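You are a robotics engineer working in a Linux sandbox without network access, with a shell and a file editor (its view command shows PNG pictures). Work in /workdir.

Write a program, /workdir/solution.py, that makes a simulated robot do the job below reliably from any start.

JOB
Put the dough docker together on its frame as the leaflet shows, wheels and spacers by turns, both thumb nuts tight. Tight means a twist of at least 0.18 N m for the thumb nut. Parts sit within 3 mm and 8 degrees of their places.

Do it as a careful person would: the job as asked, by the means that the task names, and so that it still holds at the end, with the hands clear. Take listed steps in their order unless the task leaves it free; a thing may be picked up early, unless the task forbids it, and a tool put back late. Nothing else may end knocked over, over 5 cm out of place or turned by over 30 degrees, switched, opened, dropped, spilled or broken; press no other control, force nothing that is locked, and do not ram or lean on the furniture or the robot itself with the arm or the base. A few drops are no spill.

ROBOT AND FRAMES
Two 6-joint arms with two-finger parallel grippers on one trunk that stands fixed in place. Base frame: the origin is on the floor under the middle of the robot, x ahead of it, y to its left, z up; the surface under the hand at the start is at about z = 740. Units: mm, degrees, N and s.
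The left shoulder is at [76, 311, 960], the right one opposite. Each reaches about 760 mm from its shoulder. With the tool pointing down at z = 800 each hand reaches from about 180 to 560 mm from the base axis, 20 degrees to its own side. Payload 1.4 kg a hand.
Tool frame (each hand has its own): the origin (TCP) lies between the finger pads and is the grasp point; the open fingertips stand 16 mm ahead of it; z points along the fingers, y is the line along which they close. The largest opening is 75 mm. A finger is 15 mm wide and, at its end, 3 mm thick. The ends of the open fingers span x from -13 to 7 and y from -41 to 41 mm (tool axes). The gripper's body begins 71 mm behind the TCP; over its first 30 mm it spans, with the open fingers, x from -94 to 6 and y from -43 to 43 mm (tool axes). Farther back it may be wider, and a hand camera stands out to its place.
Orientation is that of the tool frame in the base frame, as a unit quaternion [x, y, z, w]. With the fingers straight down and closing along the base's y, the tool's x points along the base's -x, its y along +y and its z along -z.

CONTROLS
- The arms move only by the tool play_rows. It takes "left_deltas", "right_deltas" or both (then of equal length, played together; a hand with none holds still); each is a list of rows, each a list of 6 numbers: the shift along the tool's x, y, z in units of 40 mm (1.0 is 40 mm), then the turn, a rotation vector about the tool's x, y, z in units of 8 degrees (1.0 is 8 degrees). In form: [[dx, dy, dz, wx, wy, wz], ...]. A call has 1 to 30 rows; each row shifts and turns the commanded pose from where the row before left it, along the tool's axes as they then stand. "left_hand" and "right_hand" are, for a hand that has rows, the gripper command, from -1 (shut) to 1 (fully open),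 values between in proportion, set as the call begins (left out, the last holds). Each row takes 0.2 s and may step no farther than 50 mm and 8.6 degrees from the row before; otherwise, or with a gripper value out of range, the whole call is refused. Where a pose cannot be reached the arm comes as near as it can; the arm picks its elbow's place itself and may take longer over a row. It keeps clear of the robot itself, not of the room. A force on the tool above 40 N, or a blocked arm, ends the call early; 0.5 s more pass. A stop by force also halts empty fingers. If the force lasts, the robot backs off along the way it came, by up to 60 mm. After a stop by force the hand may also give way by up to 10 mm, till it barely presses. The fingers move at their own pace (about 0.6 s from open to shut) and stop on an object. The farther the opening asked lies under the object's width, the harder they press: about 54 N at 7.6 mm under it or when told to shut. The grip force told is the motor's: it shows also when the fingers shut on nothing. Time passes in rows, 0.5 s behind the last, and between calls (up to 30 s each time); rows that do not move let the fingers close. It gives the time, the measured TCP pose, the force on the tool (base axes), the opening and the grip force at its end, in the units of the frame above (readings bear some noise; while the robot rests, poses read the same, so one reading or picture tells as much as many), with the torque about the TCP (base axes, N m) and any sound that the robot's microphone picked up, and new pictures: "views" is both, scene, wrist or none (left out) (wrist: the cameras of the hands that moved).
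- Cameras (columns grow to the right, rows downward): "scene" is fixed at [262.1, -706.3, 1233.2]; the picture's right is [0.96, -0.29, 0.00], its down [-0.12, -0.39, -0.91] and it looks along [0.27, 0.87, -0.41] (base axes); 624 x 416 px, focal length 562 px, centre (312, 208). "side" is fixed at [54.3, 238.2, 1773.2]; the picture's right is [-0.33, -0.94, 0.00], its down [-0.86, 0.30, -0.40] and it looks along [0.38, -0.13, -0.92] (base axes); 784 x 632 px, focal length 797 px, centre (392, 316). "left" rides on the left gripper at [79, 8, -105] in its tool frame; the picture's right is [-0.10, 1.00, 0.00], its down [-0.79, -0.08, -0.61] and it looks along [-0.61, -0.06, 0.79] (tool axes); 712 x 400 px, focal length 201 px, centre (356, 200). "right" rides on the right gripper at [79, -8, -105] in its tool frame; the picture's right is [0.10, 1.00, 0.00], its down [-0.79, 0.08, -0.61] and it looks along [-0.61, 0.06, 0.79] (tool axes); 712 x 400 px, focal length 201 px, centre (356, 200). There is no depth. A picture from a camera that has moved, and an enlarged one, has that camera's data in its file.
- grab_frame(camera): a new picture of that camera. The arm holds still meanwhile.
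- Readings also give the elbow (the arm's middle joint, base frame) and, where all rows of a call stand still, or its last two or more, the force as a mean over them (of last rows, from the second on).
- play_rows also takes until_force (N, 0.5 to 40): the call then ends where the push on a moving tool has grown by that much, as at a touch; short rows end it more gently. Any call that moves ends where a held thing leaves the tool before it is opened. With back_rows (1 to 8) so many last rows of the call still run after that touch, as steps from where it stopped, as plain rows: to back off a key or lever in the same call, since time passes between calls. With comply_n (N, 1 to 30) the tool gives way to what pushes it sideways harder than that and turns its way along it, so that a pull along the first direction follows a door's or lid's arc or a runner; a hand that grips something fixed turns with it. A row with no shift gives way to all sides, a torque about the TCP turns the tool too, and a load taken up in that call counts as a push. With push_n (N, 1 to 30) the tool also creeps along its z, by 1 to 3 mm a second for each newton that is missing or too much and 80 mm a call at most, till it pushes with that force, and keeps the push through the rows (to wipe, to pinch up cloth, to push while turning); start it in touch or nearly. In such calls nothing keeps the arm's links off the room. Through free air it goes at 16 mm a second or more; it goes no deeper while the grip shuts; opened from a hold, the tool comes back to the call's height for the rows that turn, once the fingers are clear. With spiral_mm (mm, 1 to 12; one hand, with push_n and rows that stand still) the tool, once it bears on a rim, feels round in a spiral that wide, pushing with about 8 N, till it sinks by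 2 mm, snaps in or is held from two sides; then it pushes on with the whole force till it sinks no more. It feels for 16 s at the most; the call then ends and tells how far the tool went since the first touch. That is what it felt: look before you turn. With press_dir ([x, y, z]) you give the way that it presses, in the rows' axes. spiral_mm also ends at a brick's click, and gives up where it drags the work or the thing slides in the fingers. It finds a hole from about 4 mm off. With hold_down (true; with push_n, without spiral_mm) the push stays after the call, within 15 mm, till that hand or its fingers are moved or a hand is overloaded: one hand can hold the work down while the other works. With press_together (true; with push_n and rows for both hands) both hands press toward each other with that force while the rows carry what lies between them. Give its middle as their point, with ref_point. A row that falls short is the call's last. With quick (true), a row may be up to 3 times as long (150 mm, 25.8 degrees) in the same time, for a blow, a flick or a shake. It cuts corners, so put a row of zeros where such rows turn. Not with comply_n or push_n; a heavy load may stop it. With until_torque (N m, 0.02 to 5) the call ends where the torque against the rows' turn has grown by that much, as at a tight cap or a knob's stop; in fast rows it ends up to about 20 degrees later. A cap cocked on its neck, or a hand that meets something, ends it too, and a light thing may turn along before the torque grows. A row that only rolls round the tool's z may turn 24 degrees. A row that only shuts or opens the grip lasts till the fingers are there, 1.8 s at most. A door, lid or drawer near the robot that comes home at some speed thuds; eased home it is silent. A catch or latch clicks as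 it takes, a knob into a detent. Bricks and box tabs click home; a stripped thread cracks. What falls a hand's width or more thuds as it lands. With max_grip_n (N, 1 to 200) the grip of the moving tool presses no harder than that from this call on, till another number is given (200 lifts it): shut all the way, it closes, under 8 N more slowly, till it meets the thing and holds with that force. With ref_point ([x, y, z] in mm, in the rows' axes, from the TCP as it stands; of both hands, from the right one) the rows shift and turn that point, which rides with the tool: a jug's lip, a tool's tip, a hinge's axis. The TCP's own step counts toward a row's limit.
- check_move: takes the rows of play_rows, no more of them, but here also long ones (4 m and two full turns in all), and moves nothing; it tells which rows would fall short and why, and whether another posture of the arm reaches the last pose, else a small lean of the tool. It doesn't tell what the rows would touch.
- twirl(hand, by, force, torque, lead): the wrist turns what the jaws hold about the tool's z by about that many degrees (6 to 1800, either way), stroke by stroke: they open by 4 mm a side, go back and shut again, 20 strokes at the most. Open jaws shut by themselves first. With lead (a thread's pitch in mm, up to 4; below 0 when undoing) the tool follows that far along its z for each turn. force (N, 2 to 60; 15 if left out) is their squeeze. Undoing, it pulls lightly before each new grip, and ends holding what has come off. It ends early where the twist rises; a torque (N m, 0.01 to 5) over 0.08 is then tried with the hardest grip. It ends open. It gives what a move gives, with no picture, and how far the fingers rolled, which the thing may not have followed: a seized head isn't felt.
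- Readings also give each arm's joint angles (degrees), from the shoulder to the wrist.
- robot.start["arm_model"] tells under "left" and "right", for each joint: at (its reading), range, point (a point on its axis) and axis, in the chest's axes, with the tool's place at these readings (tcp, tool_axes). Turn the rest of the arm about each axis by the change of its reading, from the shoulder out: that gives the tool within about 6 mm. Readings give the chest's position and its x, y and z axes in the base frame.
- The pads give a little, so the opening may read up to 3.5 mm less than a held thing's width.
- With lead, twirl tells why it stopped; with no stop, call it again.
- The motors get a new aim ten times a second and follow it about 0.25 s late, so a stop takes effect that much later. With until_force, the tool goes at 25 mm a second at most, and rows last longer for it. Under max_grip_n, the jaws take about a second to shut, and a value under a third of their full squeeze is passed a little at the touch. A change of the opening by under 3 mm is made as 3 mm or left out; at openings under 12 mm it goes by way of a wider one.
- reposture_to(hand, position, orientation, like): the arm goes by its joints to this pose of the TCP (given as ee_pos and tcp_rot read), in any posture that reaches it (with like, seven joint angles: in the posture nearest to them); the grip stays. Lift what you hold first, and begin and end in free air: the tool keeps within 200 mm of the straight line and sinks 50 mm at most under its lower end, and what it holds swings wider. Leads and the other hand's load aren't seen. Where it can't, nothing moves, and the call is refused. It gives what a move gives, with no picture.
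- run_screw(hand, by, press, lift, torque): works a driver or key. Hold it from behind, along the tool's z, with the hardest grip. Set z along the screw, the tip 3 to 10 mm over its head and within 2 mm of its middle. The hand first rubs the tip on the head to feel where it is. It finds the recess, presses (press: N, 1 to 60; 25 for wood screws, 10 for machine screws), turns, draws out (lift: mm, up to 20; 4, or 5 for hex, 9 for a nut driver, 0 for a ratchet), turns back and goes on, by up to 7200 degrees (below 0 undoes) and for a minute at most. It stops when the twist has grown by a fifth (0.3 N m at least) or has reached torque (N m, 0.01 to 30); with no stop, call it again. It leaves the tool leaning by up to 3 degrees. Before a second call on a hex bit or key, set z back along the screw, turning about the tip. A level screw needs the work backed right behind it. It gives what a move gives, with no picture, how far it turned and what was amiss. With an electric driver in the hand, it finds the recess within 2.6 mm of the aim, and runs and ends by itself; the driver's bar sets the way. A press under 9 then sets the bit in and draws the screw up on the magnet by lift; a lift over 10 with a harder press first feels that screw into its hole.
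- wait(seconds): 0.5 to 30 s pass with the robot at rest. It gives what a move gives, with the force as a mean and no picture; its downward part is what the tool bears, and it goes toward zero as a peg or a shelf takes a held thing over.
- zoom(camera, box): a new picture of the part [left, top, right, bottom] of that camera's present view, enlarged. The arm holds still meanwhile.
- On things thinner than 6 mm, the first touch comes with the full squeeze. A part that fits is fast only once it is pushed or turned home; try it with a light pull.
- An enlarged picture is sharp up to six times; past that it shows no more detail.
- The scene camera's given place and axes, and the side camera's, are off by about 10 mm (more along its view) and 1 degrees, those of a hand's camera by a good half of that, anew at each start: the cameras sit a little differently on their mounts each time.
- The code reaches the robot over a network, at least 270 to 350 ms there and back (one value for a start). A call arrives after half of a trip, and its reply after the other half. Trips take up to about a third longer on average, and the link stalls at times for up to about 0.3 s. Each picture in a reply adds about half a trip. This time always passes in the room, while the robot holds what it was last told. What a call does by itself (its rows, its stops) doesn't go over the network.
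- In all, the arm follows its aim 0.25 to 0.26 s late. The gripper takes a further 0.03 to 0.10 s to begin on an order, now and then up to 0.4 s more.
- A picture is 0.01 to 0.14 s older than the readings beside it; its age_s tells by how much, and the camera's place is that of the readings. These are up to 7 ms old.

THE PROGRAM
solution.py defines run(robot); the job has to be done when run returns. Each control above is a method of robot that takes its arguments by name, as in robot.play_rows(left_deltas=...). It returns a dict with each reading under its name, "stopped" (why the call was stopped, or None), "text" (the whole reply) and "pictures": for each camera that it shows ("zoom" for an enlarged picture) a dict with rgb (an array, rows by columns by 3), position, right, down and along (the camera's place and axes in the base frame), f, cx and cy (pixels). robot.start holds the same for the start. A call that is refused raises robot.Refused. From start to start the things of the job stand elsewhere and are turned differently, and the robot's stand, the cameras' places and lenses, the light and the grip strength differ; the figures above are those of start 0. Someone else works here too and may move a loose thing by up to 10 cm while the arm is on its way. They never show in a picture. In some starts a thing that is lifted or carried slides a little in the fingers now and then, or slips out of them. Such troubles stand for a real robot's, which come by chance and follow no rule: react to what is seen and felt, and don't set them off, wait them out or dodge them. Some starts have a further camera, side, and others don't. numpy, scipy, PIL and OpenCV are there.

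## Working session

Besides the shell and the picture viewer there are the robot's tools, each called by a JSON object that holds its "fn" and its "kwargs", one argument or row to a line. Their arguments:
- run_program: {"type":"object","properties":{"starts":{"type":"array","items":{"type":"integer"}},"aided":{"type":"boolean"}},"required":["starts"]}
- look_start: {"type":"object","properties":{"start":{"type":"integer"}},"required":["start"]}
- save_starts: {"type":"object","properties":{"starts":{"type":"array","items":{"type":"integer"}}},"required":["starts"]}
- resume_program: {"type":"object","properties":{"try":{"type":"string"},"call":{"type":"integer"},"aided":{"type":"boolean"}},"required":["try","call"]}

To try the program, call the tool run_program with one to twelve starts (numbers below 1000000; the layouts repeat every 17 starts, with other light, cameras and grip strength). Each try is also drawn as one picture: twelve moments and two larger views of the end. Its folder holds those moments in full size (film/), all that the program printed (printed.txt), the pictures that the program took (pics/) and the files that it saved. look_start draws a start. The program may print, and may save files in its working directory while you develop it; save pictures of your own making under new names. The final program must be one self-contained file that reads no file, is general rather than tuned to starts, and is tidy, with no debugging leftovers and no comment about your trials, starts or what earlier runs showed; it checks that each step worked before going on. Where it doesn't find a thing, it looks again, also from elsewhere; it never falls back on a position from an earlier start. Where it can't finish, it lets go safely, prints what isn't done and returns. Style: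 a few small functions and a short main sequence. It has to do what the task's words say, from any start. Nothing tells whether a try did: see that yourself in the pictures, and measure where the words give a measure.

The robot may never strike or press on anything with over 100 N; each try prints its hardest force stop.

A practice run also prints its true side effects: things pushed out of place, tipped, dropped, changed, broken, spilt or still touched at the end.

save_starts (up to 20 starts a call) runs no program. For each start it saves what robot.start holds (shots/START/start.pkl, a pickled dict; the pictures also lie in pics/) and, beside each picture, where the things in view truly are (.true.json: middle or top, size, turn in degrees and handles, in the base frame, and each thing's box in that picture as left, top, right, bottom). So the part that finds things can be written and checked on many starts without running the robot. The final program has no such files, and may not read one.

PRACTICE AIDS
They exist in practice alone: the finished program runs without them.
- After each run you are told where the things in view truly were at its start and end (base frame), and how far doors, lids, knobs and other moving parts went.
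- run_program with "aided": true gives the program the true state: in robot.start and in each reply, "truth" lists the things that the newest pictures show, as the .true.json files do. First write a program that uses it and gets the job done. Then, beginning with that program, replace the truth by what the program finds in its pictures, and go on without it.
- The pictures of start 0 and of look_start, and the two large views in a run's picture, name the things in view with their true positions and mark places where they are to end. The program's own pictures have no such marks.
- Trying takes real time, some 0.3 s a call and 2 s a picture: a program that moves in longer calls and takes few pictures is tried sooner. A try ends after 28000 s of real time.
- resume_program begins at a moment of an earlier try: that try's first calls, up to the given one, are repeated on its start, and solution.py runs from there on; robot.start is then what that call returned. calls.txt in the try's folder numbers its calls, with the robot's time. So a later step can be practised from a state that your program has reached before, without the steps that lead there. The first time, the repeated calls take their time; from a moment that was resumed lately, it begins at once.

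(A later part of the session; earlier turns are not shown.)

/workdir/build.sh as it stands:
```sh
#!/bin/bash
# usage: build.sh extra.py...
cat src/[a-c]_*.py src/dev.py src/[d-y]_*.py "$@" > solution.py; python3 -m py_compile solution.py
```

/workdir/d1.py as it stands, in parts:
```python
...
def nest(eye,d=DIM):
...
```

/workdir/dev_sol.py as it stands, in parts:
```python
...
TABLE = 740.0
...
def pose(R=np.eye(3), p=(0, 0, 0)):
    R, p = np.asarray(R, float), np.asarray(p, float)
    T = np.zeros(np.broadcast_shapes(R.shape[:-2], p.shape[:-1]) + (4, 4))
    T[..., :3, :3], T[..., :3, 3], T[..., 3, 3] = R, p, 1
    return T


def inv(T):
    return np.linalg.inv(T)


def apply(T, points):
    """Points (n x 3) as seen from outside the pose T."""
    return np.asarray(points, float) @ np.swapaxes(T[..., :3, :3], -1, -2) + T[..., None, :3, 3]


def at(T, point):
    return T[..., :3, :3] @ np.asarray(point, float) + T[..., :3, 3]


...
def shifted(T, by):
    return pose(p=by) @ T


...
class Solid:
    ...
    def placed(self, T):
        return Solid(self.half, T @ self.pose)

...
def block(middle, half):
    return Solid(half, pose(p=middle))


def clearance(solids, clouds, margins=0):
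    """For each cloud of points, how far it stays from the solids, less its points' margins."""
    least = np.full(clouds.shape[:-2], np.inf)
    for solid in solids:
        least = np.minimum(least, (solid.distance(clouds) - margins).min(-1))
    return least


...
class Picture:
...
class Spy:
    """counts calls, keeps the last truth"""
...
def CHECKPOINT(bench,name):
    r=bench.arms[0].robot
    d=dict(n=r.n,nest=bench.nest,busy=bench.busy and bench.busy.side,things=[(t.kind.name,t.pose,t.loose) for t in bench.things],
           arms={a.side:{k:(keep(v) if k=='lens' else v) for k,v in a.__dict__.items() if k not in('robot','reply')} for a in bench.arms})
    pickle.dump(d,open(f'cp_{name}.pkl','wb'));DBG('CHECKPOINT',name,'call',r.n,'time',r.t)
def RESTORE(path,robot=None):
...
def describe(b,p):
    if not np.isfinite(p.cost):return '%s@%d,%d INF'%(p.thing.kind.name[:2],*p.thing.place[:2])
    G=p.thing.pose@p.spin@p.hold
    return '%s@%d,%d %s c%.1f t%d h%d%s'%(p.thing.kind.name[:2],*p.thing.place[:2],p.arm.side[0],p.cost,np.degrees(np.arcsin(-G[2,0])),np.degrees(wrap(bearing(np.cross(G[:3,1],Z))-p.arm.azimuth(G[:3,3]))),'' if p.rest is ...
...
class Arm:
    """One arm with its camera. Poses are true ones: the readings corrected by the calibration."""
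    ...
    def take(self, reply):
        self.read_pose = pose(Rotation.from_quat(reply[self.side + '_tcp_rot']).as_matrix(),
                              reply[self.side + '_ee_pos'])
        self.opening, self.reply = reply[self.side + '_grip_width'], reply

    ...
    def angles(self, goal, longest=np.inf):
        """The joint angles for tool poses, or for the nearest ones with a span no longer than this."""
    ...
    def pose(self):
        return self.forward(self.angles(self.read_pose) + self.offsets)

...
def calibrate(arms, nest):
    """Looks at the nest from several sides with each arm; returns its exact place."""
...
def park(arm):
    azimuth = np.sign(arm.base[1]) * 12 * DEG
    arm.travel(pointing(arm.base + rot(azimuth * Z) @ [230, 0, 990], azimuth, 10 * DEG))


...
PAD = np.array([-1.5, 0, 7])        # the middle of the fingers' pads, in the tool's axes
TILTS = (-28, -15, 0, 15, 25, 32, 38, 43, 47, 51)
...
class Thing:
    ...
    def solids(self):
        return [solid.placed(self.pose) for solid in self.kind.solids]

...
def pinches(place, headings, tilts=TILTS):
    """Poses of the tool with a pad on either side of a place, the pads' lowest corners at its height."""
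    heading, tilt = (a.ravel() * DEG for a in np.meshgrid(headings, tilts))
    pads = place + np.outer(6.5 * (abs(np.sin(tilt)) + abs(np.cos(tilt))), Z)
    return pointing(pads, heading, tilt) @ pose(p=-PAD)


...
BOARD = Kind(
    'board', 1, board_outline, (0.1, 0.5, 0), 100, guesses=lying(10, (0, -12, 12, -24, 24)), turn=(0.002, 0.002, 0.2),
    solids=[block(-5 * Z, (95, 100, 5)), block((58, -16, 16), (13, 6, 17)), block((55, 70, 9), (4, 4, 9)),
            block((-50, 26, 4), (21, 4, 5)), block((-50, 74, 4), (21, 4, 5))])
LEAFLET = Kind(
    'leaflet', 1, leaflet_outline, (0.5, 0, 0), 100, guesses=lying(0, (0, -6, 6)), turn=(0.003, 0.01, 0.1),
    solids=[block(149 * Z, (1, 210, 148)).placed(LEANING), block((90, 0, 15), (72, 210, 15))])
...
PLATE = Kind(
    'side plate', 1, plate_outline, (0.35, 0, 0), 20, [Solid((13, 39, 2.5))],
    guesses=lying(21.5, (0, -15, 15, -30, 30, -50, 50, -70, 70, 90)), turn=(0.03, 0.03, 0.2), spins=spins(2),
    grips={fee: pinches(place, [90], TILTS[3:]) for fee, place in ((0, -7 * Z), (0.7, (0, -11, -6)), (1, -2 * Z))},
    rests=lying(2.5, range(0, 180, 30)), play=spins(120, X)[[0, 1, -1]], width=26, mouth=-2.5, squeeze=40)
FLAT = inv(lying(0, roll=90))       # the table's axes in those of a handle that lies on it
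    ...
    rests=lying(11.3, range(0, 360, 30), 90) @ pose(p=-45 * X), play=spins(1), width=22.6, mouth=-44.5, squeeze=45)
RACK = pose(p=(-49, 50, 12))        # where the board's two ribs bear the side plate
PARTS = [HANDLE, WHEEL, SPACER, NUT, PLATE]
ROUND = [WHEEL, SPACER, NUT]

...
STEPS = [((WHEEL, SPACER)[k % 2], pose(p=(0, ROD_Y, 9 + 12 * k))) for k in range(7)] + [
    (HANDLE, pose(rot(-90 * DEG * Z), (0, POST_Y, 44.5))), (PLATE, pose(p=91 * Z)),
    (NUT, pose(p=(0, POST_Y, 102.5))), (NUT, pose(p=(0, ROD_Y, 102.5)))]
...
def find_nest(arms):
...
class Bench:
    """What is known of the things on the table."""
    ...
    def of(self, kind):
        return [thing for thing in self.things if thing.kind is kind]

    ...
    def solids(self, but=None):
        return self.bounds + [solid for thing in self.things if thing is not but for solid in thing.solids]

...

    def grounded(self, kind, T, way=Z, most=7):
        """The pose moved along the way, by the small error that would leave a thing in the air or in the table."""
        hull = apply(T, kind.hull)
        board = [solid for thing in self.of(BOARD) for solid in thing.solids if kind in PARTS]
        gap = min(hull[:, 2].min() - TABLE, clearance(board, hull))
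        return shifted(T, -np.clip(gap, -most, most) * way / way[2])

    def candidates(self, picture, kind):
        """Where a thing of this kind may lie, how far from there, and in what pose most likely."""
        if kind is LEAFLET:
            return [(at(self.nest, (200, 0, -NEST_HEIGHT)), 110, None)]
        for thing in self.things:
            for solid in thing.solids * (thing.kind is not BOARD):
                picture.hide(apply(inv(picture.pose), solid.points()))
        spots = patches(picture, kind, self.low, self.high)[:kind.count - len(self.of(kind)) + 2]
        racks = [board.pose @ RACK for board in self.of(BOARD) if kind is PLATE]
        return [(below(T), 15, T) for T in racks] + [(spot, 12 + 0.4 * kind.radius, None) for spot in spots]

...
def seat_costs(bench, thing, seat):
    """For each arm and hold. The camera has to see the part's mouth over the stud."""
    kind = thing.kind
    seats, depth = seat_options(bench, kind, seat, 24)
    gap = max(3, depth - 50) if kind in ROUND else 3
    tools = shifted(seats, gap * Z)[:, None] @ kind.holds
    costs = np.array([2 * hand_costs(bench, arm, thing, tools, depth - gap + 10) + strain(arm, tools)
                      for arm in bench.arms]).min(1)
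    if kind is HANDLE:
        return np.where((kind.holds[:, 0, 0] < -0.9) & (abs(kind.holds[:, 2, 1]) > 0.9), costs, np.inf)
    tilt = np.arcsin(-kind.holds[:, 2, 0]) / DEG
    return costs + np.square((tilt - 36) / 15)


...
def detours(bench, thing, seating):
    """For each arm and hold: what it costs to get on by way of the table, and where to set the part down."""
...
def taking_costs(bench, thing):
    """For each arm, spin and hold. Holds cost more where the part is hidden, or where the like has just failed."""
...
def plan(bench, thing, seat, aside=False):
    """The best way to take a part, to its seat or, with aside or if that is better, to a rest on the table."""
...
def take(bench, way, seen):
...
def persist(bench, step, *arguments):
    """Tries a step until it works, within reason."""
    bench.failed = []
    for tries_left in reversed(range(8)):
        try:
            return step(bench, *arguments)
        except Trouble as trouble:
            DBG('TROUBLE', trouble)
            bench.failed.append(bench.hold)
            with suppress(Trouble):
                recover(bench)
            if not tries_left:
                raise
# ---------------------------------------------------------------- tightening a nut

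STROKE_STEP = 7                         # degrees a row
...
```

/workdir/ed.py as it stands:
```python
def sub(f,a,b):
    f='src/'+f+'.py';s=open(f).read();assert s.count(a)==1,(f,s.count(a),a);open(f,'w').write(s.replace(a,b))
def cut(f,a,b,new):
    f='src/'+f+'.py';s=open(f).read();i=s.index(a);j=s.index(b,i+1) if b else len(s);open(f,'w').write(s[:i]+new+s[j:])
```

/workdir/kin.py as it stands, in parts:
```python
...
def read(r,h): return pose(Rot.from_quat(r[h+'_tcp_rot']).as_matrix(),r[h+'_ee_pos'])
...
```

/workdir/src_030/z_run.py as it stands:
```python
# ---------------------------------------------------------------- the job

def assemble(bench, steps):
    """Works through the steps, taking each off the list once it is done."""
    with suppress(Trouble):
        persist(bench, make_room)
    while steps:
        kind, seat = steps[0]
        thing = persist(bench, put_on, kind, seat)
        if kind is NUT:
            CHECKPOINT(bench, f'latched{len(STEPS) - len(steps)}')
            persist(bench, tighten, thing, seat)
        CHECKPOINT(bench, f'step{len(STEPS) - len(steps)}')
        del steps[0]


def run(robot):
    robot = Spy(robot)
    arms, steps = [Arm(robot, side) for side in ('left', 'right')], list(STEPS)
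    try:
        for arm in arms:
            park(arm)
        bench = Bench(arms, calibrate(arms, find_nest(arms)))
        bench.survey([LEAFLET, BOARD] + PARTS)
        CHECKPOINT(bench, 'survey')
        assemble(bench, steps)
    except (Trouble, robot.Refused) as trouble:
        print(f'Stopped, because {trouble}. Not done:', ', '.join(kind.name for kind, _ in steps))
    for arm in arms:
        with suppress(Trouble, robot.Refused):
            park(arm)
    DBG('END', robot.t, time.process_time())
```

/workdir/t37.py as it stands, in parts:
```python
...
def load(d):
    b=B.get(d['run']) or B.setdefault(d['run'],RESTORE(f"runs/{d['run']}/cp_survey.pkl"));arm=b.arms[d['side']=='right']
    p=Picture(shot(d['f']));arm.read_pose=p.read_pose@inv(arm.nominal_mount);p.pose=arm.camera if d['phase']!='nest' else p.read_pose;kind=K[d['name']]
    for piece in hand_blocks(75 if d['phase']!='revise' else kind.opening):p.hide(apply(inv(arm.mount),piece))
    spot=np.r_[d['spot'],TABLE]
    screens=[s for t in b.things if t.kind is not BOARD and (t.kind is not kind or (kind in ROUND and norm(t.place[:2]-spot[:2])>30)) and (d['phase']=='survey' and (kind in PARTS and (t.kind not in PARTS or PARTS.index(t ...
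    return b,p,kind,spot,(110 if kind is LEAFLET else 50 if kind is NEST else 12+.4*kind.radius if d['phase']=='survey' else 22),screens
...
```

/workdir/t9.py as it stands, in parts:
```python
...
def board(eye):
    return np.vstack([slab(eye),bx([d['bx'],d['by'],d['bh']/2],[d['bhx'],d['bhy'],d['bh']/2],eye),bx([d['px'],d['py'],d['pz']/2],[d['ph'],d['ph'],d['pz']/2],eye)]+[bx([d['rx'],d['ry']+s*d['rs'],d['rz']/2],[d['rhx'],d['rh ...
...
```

```bash
cd /workdir && cat ed.py && rm -rf src_034 && cp -r src src_034 && python3 - <<'E'
from ed import *
sub('src/f_kinds.py',"""    grips={fee: pinches(place, [90], TILTS[3:]) for fee, place in ((0, -7 * Z), (0.7, (0, -11, -6)), (1, -2 * Z))},
""","""    grips={0: pinches(-7 * Z, [90], TILTS[3:]), 0.7: pinches((0, -11, -6), [90], TILTS[3:]),
           1: pinches(-2 * Z, [90], TILTS[3:]), 3: np.vstack([pinches((0, end, -2), [90]) for end in (-26, 26)])},
""")
sub('src/h_plan.py','''    """For each arm and hold. The camera has to see the part's mouth over the stud."""''',
'''    """For each arm and hold. The camera has to see the part's mouth over the stud; a hold at its end won't do."""''')
sub('src/h_plan.py',"""    return costs + np.square((tilt - 36) / 15)
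""","""    return np.where(abs(at(kind.holds, PAD)[:, 1]) < 15, costs + np.square((tilt - 36) / 15), np.inf)
""")
sub('src/i_work.py',"""            if not tries_left:
                raise
""","""            if not tries_left:
                raise
            print(f'Trying again, because {trouble}.')
""")
E
cat > exp60.py <<'E'

def run(robot):
    robot = Spy(robot, 482)
    now = robot.start
    robot.start = pickle.load(open('/workdir/shots/84/start.pkl', 'rb'))
    arms = [Arm(robot, side) for side in ('left', 'right')]
    robot.start = now
    r = robot.wait(seconds=0.5)
    for arm in arms:
        arm.take(r); arm.target, arm.aim = arm.angles(arm.read_pose), arm.read_pose
    steps = list(STEPS[8:])
    try:
        for arm in arms[::-1]:
            park(arm)
        bench = Bench(arms, calibrate(arms, find_nest(arms)))
        bench.things += [Thing(k, bench.nest @ s, loose=False) for k, s in STEPS[:8]]
        persist(bench, Bench.survey, [LEAFLET, BOARD] + PARTS)
        CHECKPOINT(bench, 'survey')
        thing = persist(bench, put_on, *steps[0])
        CHECKPOINT(bench, 'plate')
    except (Trouble, robot.Refused) as trouble:
        print(f'Stopped, because {trouble}.')
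    for arm in arms:
        park(arm)
E
cat src/[a-c]_*.py src/dev.py src/[d-y]_*.py src/z_run.py > dev_sol.py
cat > t62.py <<'E'
import sys,glob
exec(open('dev_sol.py').read())
def DBG(*a):pass
seat=dict(STEPS)[PLATE]
for f in sorted(glob.glob('runs/03[01]_*/cp_step7.pkl'))[::3]:
    b=RESTORE(f);t0=time.time();p=plan(b,b.of(PLATE)[0],seat);print(f[5:16],describe(b,p),at(p.hold,PAD).round(),'%.1fs'%(time.time()-t0))
for f,T,c in [r for g in sorted(glob.glob('/tmp/mcp_*.pkl')) for r in pickle.load(open(g,'rb')) if r[2]>12]:
    b=RESTORE(f);t=b.of(PLATE)[0];t.pose=T;t0=time.time();p=plan(b,t,seat);print(f[5:16],describe(b,p),at(p.hold,PAD).round(),'%.1fs'%(time.time()-t0))
E
python3 t62.py; sed -n 482,485p runs/034_start84/calls.txt
```

```text
def sub(f,a,b):
    f='src/'+f+'.py';s=open(f).read();assert s.count(a)==1,(f,s.count(a),a);open(f,'w').write(s.replace(a,b))
def cut(f,a,b,new):
    f='src/'+f+'.py';s=open(f).read();i=s.index(a);j=s.index(b,i+1) if b else len(s);open(f,'w').write(s[:i]+new+s[j:])
030_start51 si@482,374 l c2.3 t37 h80 [0. 0. 2.] 0.2s
030_start56 si@502,318 l c3.5 t42 h79 [0. 0. 2.] 0.1s
030_start61 si@524,274 l c3.2 t43 h87 [0. 0. 2.] 0.2s
030_start64 si@475,284 l c3.1 t43 h-85 [0. 0. 2.] 0.1s
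031_start68 si@480,376 l c2.3 t37 h80 [0. 0. 2.] 0.1s
031_start71 si@501,290 l c3.5 t43 h84 [0. 0. 2.] 0.1s
031_start74 si@454,269 l c3.0 t41 h-85 [0. 0. 2.] 0.2s
031_start78 si@525,274 l c3.1 t43 h86 [0. 0. 2.] 0.2s
031_start69 si@407,233 INF [0. 0. 1.] 0.1s
030_start60 si@537,59 INF [0. 0. 1.] 0.2s
031_start70 si@528,255 INF [0. 0. 1.] 0.1s
030_start66 si@478,-4 INF [0. 0. 1.] 0.2s
030_start66 si@386,291 INF [0. 0. 1.] 0.1s
030_start65 si@494,257 INF [0. 0. 1.] 0.1s
031_start72 si@514,10 INF [0. 0. 1.] 0.2s
030_start56 si@521,317 INF [0. 0. 1.] 0.1s
031_start78 si@515,13 INF [0. 0. 1.] 0.2s
031_start69 si@400,350 INF [0. 0. 1.] 0.1s
031_start72 si@480,331 INF [0. 0. 1.] 0.1s
031_start71 si@506,272 INF [0. 0. 1.] 0.1s
031_start76 si@331,300 INF [0. 0. 1.] 0.1s
030_start62 si@547,56 INF [0. 0. 1.] 0.2s
030_start53 si@529,275 INF [0. 0. 1.] 0.1s
482 723.0 s play_rows
483 726.8 s play_rows
484 729.5 s play_rows
485 729.8 s zoomTraceback (most recent call last):
  File "<stdin>", line 2, in <module>
  File "/workdir/ed.py", line 2, in sub
    f='src/'+f+'.py';s=open(f).read();assert s.count(a)==1,(f,s.count(a),a);open(f,'w').write(s.replace(a,b))
                       ~~~~^^^
FileNotFoundError: [Errno 2] No such file or directory: 'src/src/f_kinds.py.py'
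```

```bash
cd /workdir && python3 - <<'E'
from ed import *
sub('f_kinds',"""    grips={fee: pinches(place, [90], TILTS[3:]) for fee, place in ((0, -7 * Z), (0.7, (0, -11, -6)), (1, -2 * Z))},
""","""    grips={0: pinches(-7 * Z, [90], TILTS[3:]), 0.7: pinches((0, -11, -6), [90], TILTS[3:]),
           1: pinches(-2 * Z, [90], TILTS[3:]), 3: np.vstack([pinches((0, end, -2), [90]) for end in (-26, 26)])},
""")
sub('h_plan','''    """For each arm and hold. The camera has to see the part's mouth over the stud."""''',
'''    """For each arm and hold. The camera has to see the part's mouth over the stud; a hold at its end won't do."""''')
sub('h_plan',"""    return costs + np.square((tilt - 36) / 15)
""","""    return np.where(abs(at(kind.holds, PAD)[:, 1]) < 15, costs + np.square((tilt - 36) / 15), np.inf)
""")
sub('i_work',"""            if not tries_left:
                raise
""","""            if not tries_left:
                raise
            print(f'Trying again, because {trouble}.')
""")
E
cat src/[a-c]_*.py src/dev.py src/[d-y]_*.py src/z_run.py > dev_sol.py; python3 t62.py
```

```text
030_start51 si@482,374 l c2.3 t37 h80 [0. 0. 2.] 0.4s
030_start56 si@502,318 l c3.5 t42 h79 [0. 0. 2.] 0.2s
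030_start61 si@524,274 l c3.2 t43 h87 [0. 0. 2.] 0.3s
030_start64 si@475,284 l c3.1 t43 h-85 [0. 0. 2.] 0.3s
031_start68 si@480,376 l c2.3 t37 h80 [0. 0. 2.] 0.3s
031_start71 si@501,290 l c3.5 t43 h84 [0. 0. 2.] 0.3s
031_start74 si@454,269 l c3.0 t41 h-85 [0. 0. 2.] 0.4s
031_start78 si@525,274 l c3.1 t43 h86 [0. 0. 2.] 0.4s
031_start69 si@407,233 l c14.2 t38 h-14 ->340,-2 y0 T0 [  0. -26.   7.] 10.0s
030_start60 si@537,59 INF [0. 0. 1.] 0.3s
031_start70 si@528,255 INF [0. 0. 1.] 0.2s
030_start66 si@478,-4 l c15.2 t-14 h-105 ->340,-45 y119 T0 [ 0. 26.  6.] 7.5s
030_start66 si@386,291 l c20.1 t34 h-24 ->340,-45 y0 T0 [ 0. 26.  7.] 7.4s
030_start65 si@494,257 l c14.0 t47 h-20 ->340,-7 y0 T0 [ 0. 26.  7.] 9.0s
031_start72 si@514,10 INF [0. 0. 1.] 0.3s
030_start56 si@521,317 l c13.9 t46 h0 ->340,0 y0 T0 [ 0. 26.  7.] 10.0s
031_start78 si@515,13 l c13.7 t3 h52 ->360,9 y0 T0 [ 0. 26.  6.] 9.8s
031_start69 si@400,350 l c15.0 t-13 h-22 ->340,-2 y119 T0 [ 0. 26.  6.] 9.7s
031_start72 si@480,331 l c23.3 t41 h-29 ->380,0 y0 T0 [ 0. 26.  7.] 9.4s
031_start71 si@506,272 INF [0. 0. 1.] 10.6s
031_start76 si@331,300 l c13.7 t32 h-21 ->340,-4 y0 T0 [ 0. 26.  6.] 10.8s
030_start62 si@547,56 INF [0. 0. 1.] 0.3s
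030_start53 si@529,275 INF [0. 0. 1.] 0.2s
```

```bash
cd /workdir && ./build.sh exp60.py && echo built
```

```text
built
```

{"fn": "resume_program", "kwargs": {
  "try": "034_start84",
  "call": 482
}}

```text
start 84: the program ran to its end; ended at 826 s after 65 calls; force stops 0; side effects: none; picture: runs/036_start84/film.png
truly, at the start (base frame, mm): spiked wheel middle [385.0, -140.0, 746.0], turned 175.0 degrees; spacer ring middle [586.0, -9.0, 746.0], turned -153.0 degrees; spiked wheel middle [624.0, -135.0, 746.0], turned -34.0 degrees; spacer ring middle [590.0, 180.0, 746.0], turned 129.0 degrees; spiked wheel middle [332.0, -243.0, 746.0], turned 19.0 degrees; spacer ring middle [608.0, 328.0, 746.0], turned -133.0 degrees; spiked wheel middle [528.0, -229.0, 746.0], turned 151.0 degrees; docker handle middle [602.0, 27.0, 751.0], turned 95.0 degrees; side plate middle [391.0, 230.0, 761.0], turned -88.0 degrees; thumb nut middle [362.0, -68.0, 747.0], turned -152.0 degrees; thumb nut middle [507.0, 39.0, 749.0], turned -176.0 degrees; dough docker frame middle [507.0, -60.0, 810.0], turned -90.0 degrees; parts board middle [443.0, 181.0, 762.0], turned -88.0 degrees; mozzarella slice middle [460.0, -398.0, 754.0], turned -30.0 degrees; black olive middle [526.0, -398.0, 757.0], turned 7.0 degrees; mozzarella slice middle [457.0, -462.0, 754.0], turned 30.0 degrees
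truly, at the end (base frame, mm): spiked wheel middle [508.0, -34.0, 768.0], turned 172.0 degrees; spacer ring middle [508.0, -34.0, 828.0], turned -127.0 degrees; spiked wheel middle [508.0, -34.0, 840.0], turned -18.0 degrees; spacer ring middle [508.0, -34.0, 780.0], turned 108.0 degrees; spiked wheel middle [508.0, -34.0, 816.0], turned 76.0 degrees; spacer ring middle [508.0, -34.0, 804.0], turned -168.0 degrees; spiked wheel middle [508.0, -34.0, 792.0], turned 156.0 degrees; docker handle middle [507.0, -141.0, 803.0], turned -90.0 degrees; side plate middle [371.0, 225.0, 752.0], turned -177.0 degrees; thumb nut middle [362.0, -68.0, 747.0], turned -152.0 degrees; thumb nut middle [507.0, 39.0, 749.0], turned -176.0 degrees; mozzarella slice middle [460.0, -398.0, 754.0], turned -30.0 degrees; mozzarella slice middle [457.0, -462.0, 754.0], turned 30.0 degrees; parts board middle [443.0, 181.0, 762.0], turned -88.0 degrees; black olive middle [526.0, -398.0, 757.0], turned 7.0 degrees; mushroom cap middle [523.0, -462.0, 756.0], turned 67.0 degrees
Stopped, because the frame was not found.
```

```bash
cd /workdir && sed -i 's/calibrate(arms, find_nest(arms))/calibrate(arms, pose(p=(507, -60, TABLE + NEST_HEIGHT)))/' exp60.py && ./build.sh exp60.py && grep -E "identify|TROUBLE" runs/036_start84/log.txt | head -8
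```

```text
  identify frame [433. 136.] 0.45 [484.26 148.77 774.89]
  identify frame [ 484. -110.] 0.67 [498.39 -74.23 764.91]
  identify frame [409. 127.] 0.55 [375.45 138.2  750.85]
  identify frame [ 484. -107.] 0.57 [470.47 -79.32 785.59]
  identify frame [472. 151.] 0.32 [496.33 164.04 761.41]
  identify frame [475. -74.] 0.69 [497.02 -56.48 755.14]
  identify frame [454. 130.] 0.48 [467.75 106.79 793.57]
  identify frame [469. -98.] 0.59 [496.04 -90.67 761.66]
```

{"fn": "resume_program", "kwargs": {
  "try": "034_start84",
  "call": 482
}}

```text
start 84: the program ran to its end; ended at 755 s after 21 calls; force stops 0; side effects: none; picture: runs/037_start84/film.png
truly, at the start (base frame, mm): spiked wheel middle [385.0, -140.0, 746.0], turned 175.0 degrees; spacer ring middle [586.0, -9.0, 746.0], turned -153.0 degrees; spiked wheel middle [624.0, -135.0, 746.0], turned -34.0 degrees; spacer ring middle [590.0, 180.0, 746.0], turned 129.0 degrees; spiked wheel middle [332.0, -243.0, 746.0], turned 19.0 degrees; spacer ring middle [608.0, 328.0, 746.0], turned -133.0 degrees; spiked wheel middle [528.0, -229.0, 746.0], turned 151.0 degrees; docker handle middle [602.0, 27.0, 751.0], turned 95.0 degrees; side plate middle [391.0, 230.0, 761.0], turned -88.0 degrees; thumb nut middle [362.0, -68.0, 747.0], turned -152.0 degrees; thumb nut middle [507.0, 39.0, 749.0], turned -176.0 degrees; dough docker frame middle [507.0, -60.0, 810.0], turned -90.0 degrees; parts board middle [443.0, 181.0, 762.0], turned -88.0 degrees; mozzarella slice middle [460.0, -398.0, 754.0], turned -30.0 degrees; black olive middle [526.0, -398.0, 757.0], turned 7.0 degrees; mozzarella slice middle [457.0, -462.0, 754.0], turned 30.0 degrees
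truly, at the end (base frame, mm): spiked wheel middle [508.0, -34.0, 768.0], turned 172.0 degrees; spacer ring middle [508.0, -34.0, 828.0], turned -127.0 degrees; spiked wheel middle [508.0, -34.0, 840.0], turned -18.0 degrees; spacer ring middle [508.0, -34.0, 780.0], turned 108.0 degrees; spiked wheel middle [508.0, -34.0, 816.0], turned 76.0 degrees; spacer ring middle [508.0, -34.0, 804.0], turned -168.0 degrees; spiked wheel middle [508.0, -34.0, 792.0], turned 156.0 degrees; docker handle middle [507.0, -141.0, 803.0], turned -90.0 degrees; side plate middle [371.0, 225.0, 752.0], turned -177.0 degrees; thumb nut middle [362.0, -68.0, 747.0], turned -152.0 degrees; thumb nut middle [507.0, 39.0, 749.0], turned -176.0 degrees; mozzarella slice middle [460.0, -398.0, 754.0], turned -30.0 degrees; mozzarella slice middle [457.0, -462.0, 754.0], turned 30.0 degrees; parts board middle [443.0, 181.0, 762.0], turned -88.0 degrees; black olive middle [526.0, -398.0, 757.0], turned 7.0 degrees; mushroom cap middle [523.0, -462.0, 756.0], turned 67.0 degrees
Stopped, because the left arm could not be calibrated.
```

```bash
cd /workdir && cat runs/034_start84/pics/011_zoom.json | tr -d ' \n' | cut -c1-500; echo; grep -n "class Picture" -A16 src/*.py | cut -d- -f3-; cat > t63.py <<'E'
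# rebuild the calibration of a try from its pictures
import sys,glob,json,os
exec(open('dev_sol.py').read())
def DBG(*a):
    if a[0] in('calib','fingers'):print(*a)
def SHOW(*a):pass
def JOINTLOG(*a):pass
run_,start=sys.argv[1],pickle.load(open(f'shots/{sys.argv[2]}/start.pkl','rb'))
calls=[l.split()[-1] for l in open(f'runs/{run_}/calls.txt')];files=iter(sorted(glob.glob(f'runs/{run_}/pics/*_zoom.png')))
seq=[]
for k,c in enumerate(calls):
    if c!='zoom':continue
    f=next(files);j=json.load(open(f[:-4]+'.json'));j['file']=f
    if k and calls[k-1]=='zoom' and all(abs(seq[-1][q]-j[q])<1e-6 for q in('f','cx','cy')):seq.pop()
    seq.append(j)
class R:
    Refused=KeyError;n=0;t=0
    def __init__(s):s.start=start;s.k=0
    def zoom(s,**kw):
        j=dict(seq[s.k]);s.k+=1;j['rgb']=np.array(Image.open(j['file']).convert('RGB'));return dict(pictures=dict(zoom=j))
r=R();arms=[Arm(r,s) for s in('left','right')]
def go(self,*a,**k):
    j=dict(seq[r.k]);j['rgb']=np.array(Image.open(j['file']).convert('RGB'));self.read_pose=Picture(j).read_pose@inv(self.nominal_mount);self.opening=75.;return True
Arm.play=go
b=Bench(arms,calibrate(arms,find_nest(arms)));print(b.nest.round(2))
os.chdir('/tmp');CHECKPOINT(b,'replay')
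E
python3 t63.py 034_start84 84
```

```text
{"position":[318.4,86.4,1028.7],"right":[0.7165,0.697,0.0284],"down":[0.3551,-0.3994,0.8452],"along":[0.6005,-0.5955,-0.5337],"f":513.7,"cx":332.9,"cy":381.8,"age_s":0.034}

src/b_fit.py:8:class Picture:
    def __init__(self, shot):
        self.rgb = shot['rgb'][..., :3].astype(np.float32)
        self.f, self.centre = shot['f'], np.array([shot['cx'], shot['cy']]) - 0.5
        self.size = np.array(self.rgb.shape[1::-1])
        self.free = np.pad(np.ones(self.size[::-1] - 8, np.uint8), 4)
        axes = np.array([shot['right'], shot['down'], shot['along']]).T
        self.read_pose = pose(Rotation.from_matrix(axes).as_matrix(), shot['position'])

    def project(self, points):
        return self.f * points[..., :2] / np.maximum(points[..., 2:], 1) + self.centre

    def hide(self, points):
        """Leaves out what is covered by a block with these corners."""
        hull = cv2.convexHull(self.project(points).round().astype(np.int32))
        cv2.fillConvexPoly(self.free, hull, 0)
        cv2.polylines(self.free, [hull], True, 0, int(3 + self.f / 100))
fingers [np.float64(0.94), np.float64(0.94), np.float64(0.94), np.float64(0.46), np.float64(0.94)] [-1.69  5.6  -1.53]
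calib [-1.   2.4 -0. ] [array([ 0.  ,  0.51,  0.67,  1.02, -0.48,  0.18]), array([0., 0., 0., 0., 0., 0.])] rms 0.037306537557670626
calib [1.77 6.86 0.06] [array([0.18, 0.47, 0.57, 1.47, 0.14, 3.4 ]), array([0., 0., 0., 0., 0., 0.])] rms 1.169628928469082
fingers [np.float64(0.95), np.float64(0.95), np.float64(0.33), np.float64(0.95), np.float64(0.32)] [1.88 2.44 8.41]
calib [6.96 8.14 0.03] [array([-0.82,  0.59,  0.36,  1.67,  0.03,  4.06]), array([ 0.47, -0.75,  1.2 , -1.2 ,  0.19, -1.15])] rms 0.9007169481153064
calib [ 2.1   0.28 -0.01] [array([-1.01,  0.7 ,  0.21,  1.54,  0.23,  3.42]), array([ 0.42, -0.32,  0.77, -1.26,  0.05, -0.97])] rms 1.0118863707021302
[[  1.    -0.01   0.   507.73]
 [  0.01   1.     0.   -56.49]
 [  0.     0.     1.   759.  ]
 [  0.     0.     0.     1.  ]]
```

```bash
cd /workdir && cp /tmp/cp_replay.pkl cp_84.pkl && cat > exp60.py <<'E'

def run(robot):
    bench = RESTORE('/workdir/cp_84.pkl', robot)
    arms = bench.arms
    r = arms[0].robot.wait(seconds=0.5)
    for arm in arms:
        arm.take(r); arm.target, arm.aim = arm.angles(arm.read_pose), arm.read_pose
    steps = list(STEPS[8:])
    try:
        for arm in arms[::-1]:
            park(arm)
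        bench.things += [Thing(k, bench.nest @ s, loose=False) for k, s in STEPS[:8]]
        persist(bench, Bench.survey, [LEAFLET, BOARD] + PARTS)
        CHECKPOINT(bench, 'survey')
        thing = persist(bench, put_on, *steps[0])
        CHECKPOINT(bench, 'plate')
    except (Trouble, robot.Refused) as trouble:
        print(f'Stopped, because {trouble}.')
    for arm in arms:
        park(arm)
E
./build.sh exp60.py
```

```text
(no output)
```

{"fn": "resume_program", "kwargs": {
  "try": "034_start84",
  "call": 482
}}

```text
start 84: the program ran to its end; ended at 813 s after 66 calls; force stops 0; side effects: none; picture: runs/038_start84/film.png
truly, at the start (base frame, mm): spiked wheel middle [385.0, -140.0, 746.0], turned 175.0 degrees; spacer ring middle [586.0, -9.0, 746.0], turned -153.0 degrees; spiked wheel middle [624.0, -135.0, 746.0], turned -34.0 degrees; spacer ring middle [590.0, 180.0, 746.0], turned 129.0 degrees; spiked wheel middle [332.0, -243.0, 746.0], turned 19.0 degrees; spacer ring middle [608.0, 328.0, 746.0], turned -133.0 degrees; spiked wheel middle [528.0, -229.0, 746.0], turned 151.0 degrees; docker handle middle [602.0, 27.0, 751.0], turned 95.0 degrees; side plate middle [391.0, 230.0, 761.0], turned -88.0 degrees; thumb nut middle [362.0, -68.0, 747.0], turned -152.0 degrees; thumb nut middle [507.0, 39.0, 749.0], turned -176.0 degrees; dough docker frame middle [507.0, -60.0, 810.0], turned -90.0 degrees; parts board middle [443.0, 181.0, 762.0], turned -88.0 degrees; mozzarella slice middle [460.0, -398.0, 754.0], turned -30.0 degrees; black olive middle [526.0, -398.0, 757.0], turned 7.0 degrees; mozzarella slice middle [457.0, -462.0, 754.0], turned 30.0 degrees
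truly, at the end (base frame, mm): spiked wheel middle [508.0, -34.0, 768.0], turned 172.0 degrees; spacer ring middle [508.0, -34.0, 828.0], turned -127.0 degrees; spiked wheel middle [508.0, -34.0, 840.0], turned -18.0 degrees; spacer ring middle [508.0, -34.0, 780.0], turned 108.0 degrees; spiked wheel middle [508.0, -34.0, 816.0], turned 76.0 degrees; spacer ring middle [508.0, -34.0, 804.0], turned -168.0 degrees; spiked wheel middle [508.0, -34.0, 792.0], turned 156.0 degrees; docker handle middle [507.0, -141.0, 803.0], turned -90.0 degrees; side plate middle [371.0, 225.0, 752.0], turned -177.0 degrees; thumb nut middle [362.0, -68.0, 747.0], turned -152.0 degrees; thumb nut middle [507.0, 39.0, 749.0], turned -176.0 degrees; mozzarella slice middle [460.0, -398.0, 754.0], turned -30.0 degrees; mozzarella slice middle [457.0, -462.0, 754.0], turned 30.0 degrees; parts board middle [443.0, 181.0, 762.0], turned -88.0 degrees; black olive middle [526.0, -398.0, 757.0], turned 7.0 degrees; mushroom cap middle [523.0, -462.0, 756.0], turned 67.0 degrees
Trying again, because no side plate was found where a hand can take it.
Trying again, because no side plate was found where a hand can take it.
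Trying again, because no side plate was found where a hand can take it.
Trying again, because no side plate was found where a hand can take it.
Trying again, because no side plate was found where a hand can take it.
Trying again, because no side plate was found where a hand can take it.
Trying again, because no side plate was found where a hand can take it.
Stopped, because no side plate was found where a hand can take it.
```

```bash
cd /workdir && head -30 runs/038_start84/log.txt | cut -c1-200; cat t42.py | head -40; cat > t64.py <<'E'
exec(open('dev_sol.py').read())
def DBG(*a):pass
b=RESTORE('runs/038_start84/cp_survey.pkl');t=b.of(PLATE)[0];bd=b.of(BOARD)[0]
print(t.pose.round(2),bd.pose.round(2),(inv(bd.pose)@t.pose).round(2),sep='\n')
c=taking_costs(b,t);print(c.min(),np.unravel_index(np.argmin(c),c.shape));print(c[0][:,-20:].round(0))
print('covered',clearance(b.solids(t), t.hull + 9 * Z))
s=seat_costs(b,t,dict(STEPS)[PLATE]);print(s.round(0))
w,r=detours(b,t,s);print(w.round(0))
E
python3 t64.py
```

```text
view left (-25, 250, 1040, 22) ['leaflet', 'board', 'thumb nut', 'side plate']
  identify leaflet [707.71 -53.8 ] 0.97 [692.17 -83.99 740.02]
  identify board [447.   185.51] 0.95 [438.27 186.84 750.12]
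  identify thumb nut [498.    56.51] 0.92 [505.83  45.46 748.1 ]
  identify thumb nut [357.   -51.49] 0.99 [361.94 -64.11 748.18]
  identify side plate [387.23 234.8 ] 0.50 [391.32 245.09 751.75]
  identify side plate [381.   230.51] 0.92 [371.7  228.61 744.35]
CHECKPOINT survey call 11 time 732.00
  identify side plate [369.63 228.78] 0.89 [373.08 226.62 738.83]
  neighbour board 0.94 [-1.74  0.39 -4.31]
rake [np.float64(inf), np.float64(inf), np.float64(inf), np.float64(inf), np.float64(inf), np.float64(inf), np.float64(inf), np.float64(inf), np.float64(inf), np.float64(inf), np.float64(inf), np.floa
rake [np.float64(inf), np.float64(inf), np.float64(inf), np.float64(inf), np.float64(inf), np.float64(inf), np.float64(inf), np.float64(inf), np.float64(inf), np.float64(inf), np.float64(inf), np.floa
TROUBLE no side plate was found where a hand can take it
view left (-25, 250, 1040, 22) ['side plate']
  identify side plate [385.57 235.25] 0.91 [371.82 227.86 743.46]
  identify side plate [369.37 228.09] 0.90 [372.8  227.02 738.74]
  neighbour board 0.94 [-0.29  0.21 -4.27]
rake [np.float64(inf), np.float64(inf), np.float64(inf), np.float64(inf), np.float64(inf), np.float64(inf), np.float64(inf), np.float64(inf), np.float64(inf), np.float64(inf), np.float64(inf), np.floa
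rake [np.float64(inf), np.float64(inf), np.float64(inf), np.float64(inf), np.float64(inf), np.float64(inf), np.float64(inf), np.float64(inf), np.float64(inf), np.float64(inf), np.float64(inf), np.floa
TROUBLE no side plate was found where a hand can take it
view left (-25, 250, 1040, 22) ['side plate']
  identify side plate [385.33 235.48] 0.91 [371.82 227.87 743.11]
  identify side plate [369.48 228.14] 0.90 [373.28 226.62 738.66]
  neighbour board 0.96 [-0.22 -0.17 -3.84]
rake [np.float64(inf), np.float64(inf), np.float64(inf), np.float64(inf), np.float64(inf), np.float64(inf), np.float64(inf), np.float64(inf), np.float64(inf), np.float64(inf), np.float64(inf), np.floa
rake [np.float64(inf), np.float64(inf), np.float64(inf), np.float64(inf), np.float64(inf), np.float64(inf), np.float64(inf), np.float64(inf), np.float64(inf), np.float64(inf), np.float64(inf), np.floa
TROUBLE no side plate was found where a hand can take it
view left (-25, 250, 1040, 22) ['side plate']
  identify side plate [385.1  235.27] 0.90 [372.15 228.44 743.36]
  identify side plate [369.89 228.68] 0.90 [373.06 226.25 738.86]
exec(open('/workdir/solution.py').read())
import sys
def why(b,arm,thing,T):
    q=arm.angles(T)-arm.offsets;j=np.minimum(q-arm.limits[0],arm.limits[1]-q)
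    p,m=hand_points(thing.kind.opening);c=apply(T,p)
    gaps=[(clearance(t.solids,c,m),t.kind.name[:4]) for t in b.things if t is not thing]+[(clearance(b.bounds,c,m),'bnd'),((c[:,2]-TABLE-m).min(),'tab')]
    g=min(gaps);return 'sl%4d j%d:%3d g%4.1f %s'%(arm.slack(T),np.argmin(j),np.degrees(j.min()),*g)
if __name__=='__main__':
  b=RESTORE(sys.argv[1]);h=b.of(HANDLE)[0];print(b.nest[:3,3],h.pose)
  for t in b.things:print(t.kind.name,t.place,t.loose)
  h.pose=shifted(h.pose,[float(x) for x in sys.argv[2:5]])
  for arm in b.arms:
    for s,spin in enumerate(HANDLE.spins):
        for k,hold in enumerate(HANDLE.holds):
            T=h.pose@spin@hold
            if T[2,2]<0 and arm.slack(T)>-15:print(arm.side[0],s,k,'t%d h%d'%(np.degrees(np.arcsin(-T[2,0])),np.degrees(bearing(np.cross(T[:3,1],Z)))),why(b,arm,h,T),hand_costs(b,arm,h,T[None]))
[[ -0.07  -1.     0.02 369.63]
 [  1.    -0.07  -0.   228.78]
 [  0.01   0.02   1.   748.5 ]
 [  0.     0.     0.     1.  ]]
[[  1.    -0.04   0.   438.21]
 [  0.04   1.     0.   186.85]
 [ -0.    -0.     1.   750.21]
 [  0.     0.     0.     1.  ]]
[[ -0.03  -1.     0.02 -66.79]
 [  1.    -0.03  -0.    44.71]
 [  0.01   0.02   1.    -1.85]
 [  0.     0.     0.     1.  ]]
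inf (np.int64(0), np.int64(0), np.int64(0))
[[inf inf inf inf inf inf inf inf inf inf inf inf inf inf inf inf inf inf inf inf]
 [inf inf inf inf inf inf inf inf inf inf inf inf inf inf inf inf inf inf inf inf]]
covered 1.6368464214490936
[[inf inf inf  4.  2.  2.  3. inf inf 17.  3.  2.  2.  3. inf inf inf  5.  2.  2.  2. inf inf inf inf inf inf inf inf inf inf inf inf inf inf inf inf inf inf inf inf]
 [10.  3.  2.  2.  2.  2.  2.  7.  2.  2.  1.  1.  2.  2. 12.  2.  2.  1.  1.  2.  2. inf inf inf inf inf inf inf inf inf inf inf inf inf inf inf inf inf inf inf inf]]
[[inf inf 12. 11. 10. 10. inf 11. 10.  9.  9.  9.  9. inf  8.  8.  8.  8.  8.  8. inf 10. 10. 10. 10. 10. 10. 10. 10. 10. inf 10. 10. 10. 10. 10. 10. 10. 10. 10. inf]
 [inf inf 12. 11. 10. 10. inf 11. 10.  9.  9.  9.  9. inf  8.  8.  8.  8.  8.  8. inf 10. 10. 10. 10. 10. 10. 10. 10. 10. inf 10. 10. 10. 10. 10. 10. 10. 10. 10. inf]]
```

```bash
cd /workdir && ls runs/038_start84/v*.jpg | head -9 | tr '\n' ' '; python3 mont.py /tmp/a.png 2 900 $(ls runs/038_start84/v*side*.jpg | sed -n '2,3p'); grep -n "def plate_outline" -A16 src/c_models.py; grep -n "def box_outline\|def block_outline\|def prism" -A22 src/*.py | cut -d- -f3- | head -60
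```

```text
runs/038_start84/v001_id_leafl.jpg runs/038_start84/v002_id_board.jpg runs/038_start84/v003_id_thumb.jpg runs/038_start84/v004_id_thumb.jpg runs/038_start84/v005_id_side.jpg runs/038_start84/v006_id_side.jpg runs/038_start84/v007_id_side.jpg runs/038_start84/v008_id_side.jpg runs/038_start84/v009_id_side.jpg 92:def plate_outline(eye):
93-    half = np.array([12.25, 38.25, 1.75])
94-    return thinned(np.vstack([rounded(box(-half, half, eye, ANY, step=0.8), 0.75, eye)]
95-                             + [bore(y * Y, 4.7, 2.45, eye, ANY) for y in (ROD_Y, POST_Y)]), eye)
96-
97-
98-def handle_outline(eye):
99-    """The tube lies along z, the grip along x."""
100-    half, along = np.array([6.52, 6.52, 42.5]), pose(rot(90 * DEG * Y))
101-    tube = rounded(box(-half, half, eye, GREEN, step=2.3), 2.6, eye)
102-    own = at(inv(along), eye)
103-    end = drum(6.1, 113.4, own, GREEN, 32)
104-    end = end[end[:, 9:].any(1)]
105-    grip = np.vstack([flanks(17.9 * Z, 34.1 * Z, (7.75, 11.3), own, GREEN, 2.3),
106-                      flanks(34.1 * Z, 113.4 * Z, 11.3, own, GREEN, 2.3), rounded(end[end[:, 2] > 0], 5.2, own)])
107-    mouth = [line(R @ [4.5, -4, 0], R @ [4.5, 4, 0], R @ X, DARK, 1.6) for R in rot(np.outer(range(4), 90 * DEG * Z))]
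108-    mouth = moved(np.vstack(mouth), pose(p=np.sign(eye[2]) * 45.1 * Z))[:20 * (abs(eye[2]) > 70)]
```

View /tmp/a.png

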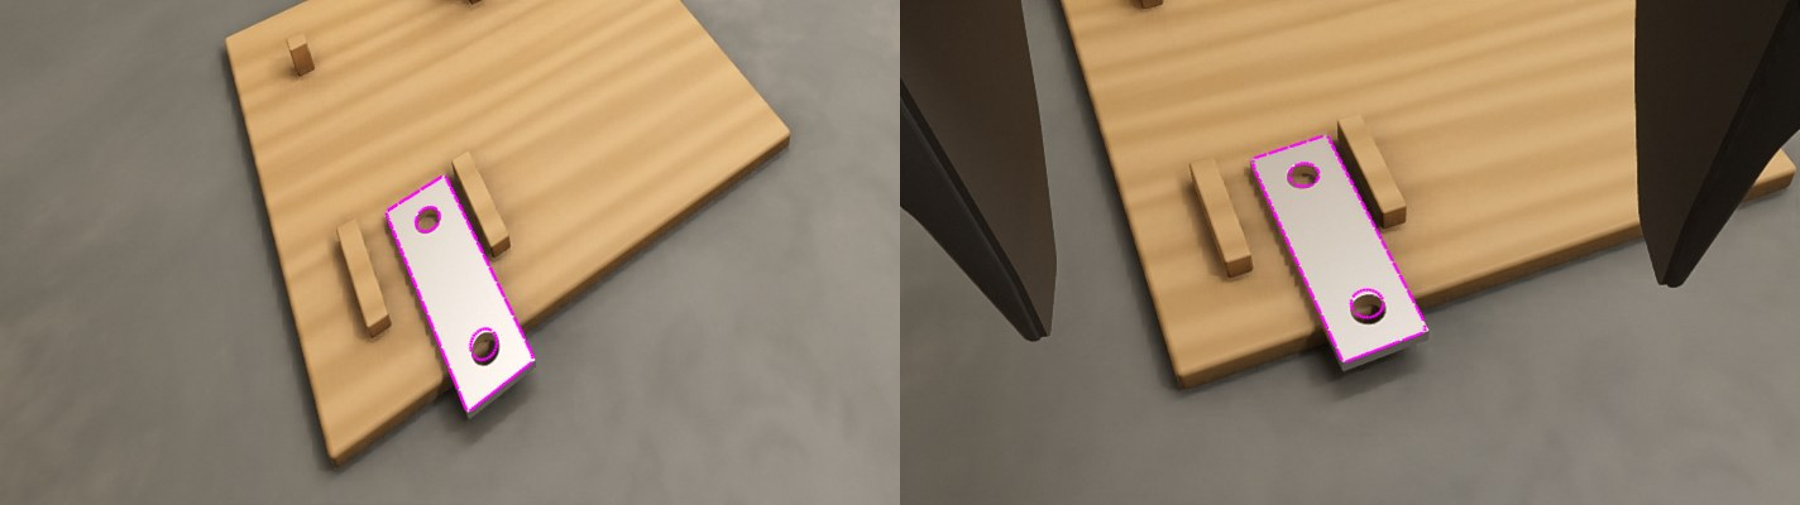

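```bash
cd /workdir && python3 - <<'E'
from ed import *
sub('f_kinds',"""RACK = pose(p=(-49, 50, 12))        # where the board's two ribs bear the side plate
""","""RACK = pose(p=(-49, 50, 12))        # where the board's two ribs bear the side plate
FOOTING = block(-40 * Z, (95, 100, 40))     # the board and all that is under it
""")
cut('g_see','    def grounded(','    def candidates(','''    def grounded(self, kind, T, way=Z, most=7):
        """The pose moved along the way until the thing rests on the table or the board; it sinks by most at most."""
        hull, boards = apply(T, kind.hull), self.of(BOARD) * (kind in PARTS)
        ground = [solid.placed(board.pose) for board in boards for solid in [FOOTING, *BOARD.solids]]
        return shifted(T, -min(hull[:, 2].min() - TABLE, clearance(ground, hull), most) * way / way[2])

''')
sub('g_see','''it sinks by most at most."""''','''most limits its sinking."""''')
E
cat src/[a-c]_*.py src/dev.py src/[d-y]_*.py src/z_run.py > dev_sol.py; ./build.sh exp60.py; grep -n "grounded" src/*.py | cut -c1-160
```

```text
src/g_see.py:162:    def grounded(self, kind, T, way=Z, most=7):
src/g_see.py:198:            T = self.grounded(kind, T, (picture.pose - T)[:3, 3], 40)
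src/g_see.py:219:        thing.pose = self.grounded(thing.kind, seen)
src/g_see.py:226:                    other.pose = self.grounded(other.kind, T)
```

{"fn": "resume_program", "kwargs": {
  "try": "034_start84",
  "call": 482
}}

```text
start 84: the program ran to its end; ended at 1161 s after 275 calls; force stops 0; side effects: none; picture: runs/039_start84/film.png
truly, at the start (base frame, mm): spiked wheel middle [385.0, -140.0, 746.0], turned 175.0 degrees; spacer ring middle [586.0, -9.0, 746.0], turned -153.0 degrees; spiked wheel middle [624.0, -135.0, 746.0], turned -34.0 degrees; spacer ring middle [590.0, 180.0, 746.0], turned 129.0 degrees; spiked wheel middle [332.0, -243.0, 746.0], turned 19.0 degrees; spacer ring middle [608.0, 328.0, 746.0], turned -133.0 degrees; spiked wheel middle [528.0, -229.0, 746.0], turned 151.0 degrees; docker handle middle [602.0, 27.0, 751.0], turned 95.0 degrees; side plate middle [391.0, 230.0, 761.0], turned -88.0 degrees; thumb nut middle [362.0, -68.0, 747.0], turned -152.0 degrees; thumb nut middle [507.0, 39.0, 749.0], turned -176.0 degrees; dough docker frame middle [507.0, -60.0, 810.0], turned -90.0 degrees; parts board middle [443.0, 181.0, 762.0], turned -88.0 degrees; mozzarella slice middle [460.0, -398.0, 754.0], turned -30.0 degrees; black olive middle [526.0, -398.0, 757.0], turned 7.0 degrees; mozzarella slice middle [457.0, -462.0, 754.0], turned 30.0 degrees
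truly, at the end (base frame, mm): spiked wheel middle [508.0, -34.0, 768.0], turned 172.0 degrees; spacer ring middle [507.0, -33.0, 827.0], turned -95.0 degrees; spiked wheel middle [507.0, -33.0, 839.0], turned 15.0 degrees; spacer ring middle [508.0, -33.0, 780.0], turned 108.0 degrees; spiked wheel middle [508.0, -33.0, 815.0], turned 76.0 degrees; spacer ring middle [508.0, -33.0, 804.0], turned -167.0 degrees; spiked wheel middle [508.0, -33.0, 792.0], turned 157.0 degrees; docker handle middle [508.0, -140.0, 803.0], turned -90.0 degrees; side plate middle [508.0, -60.0, 850.0], turned -90.0 degrees; thumb nut middle [362.0, -68.0, 747.0], turned -152.0 degrees; thumb nut middle [507.0, 39.0, 749.0], turned -176.0 degrees; mozzarella slice middle [460.0, -398.0, 754.0], turned -30.0 degrees; mozzarella slice middle [457.0, -462.0, 754.0], turned 30.0 degrees; parts board middle [443.0, 181.0, 762.0], turned -88.0 degrees; black olive middle [526.0, -398.0, 757.0], turned 7.0 degrees; mushroom cap middle [523.0, -462.0, 756.0], turned 67.0 degrees
Trying again, because the side plate is not to be seen in its place.
```

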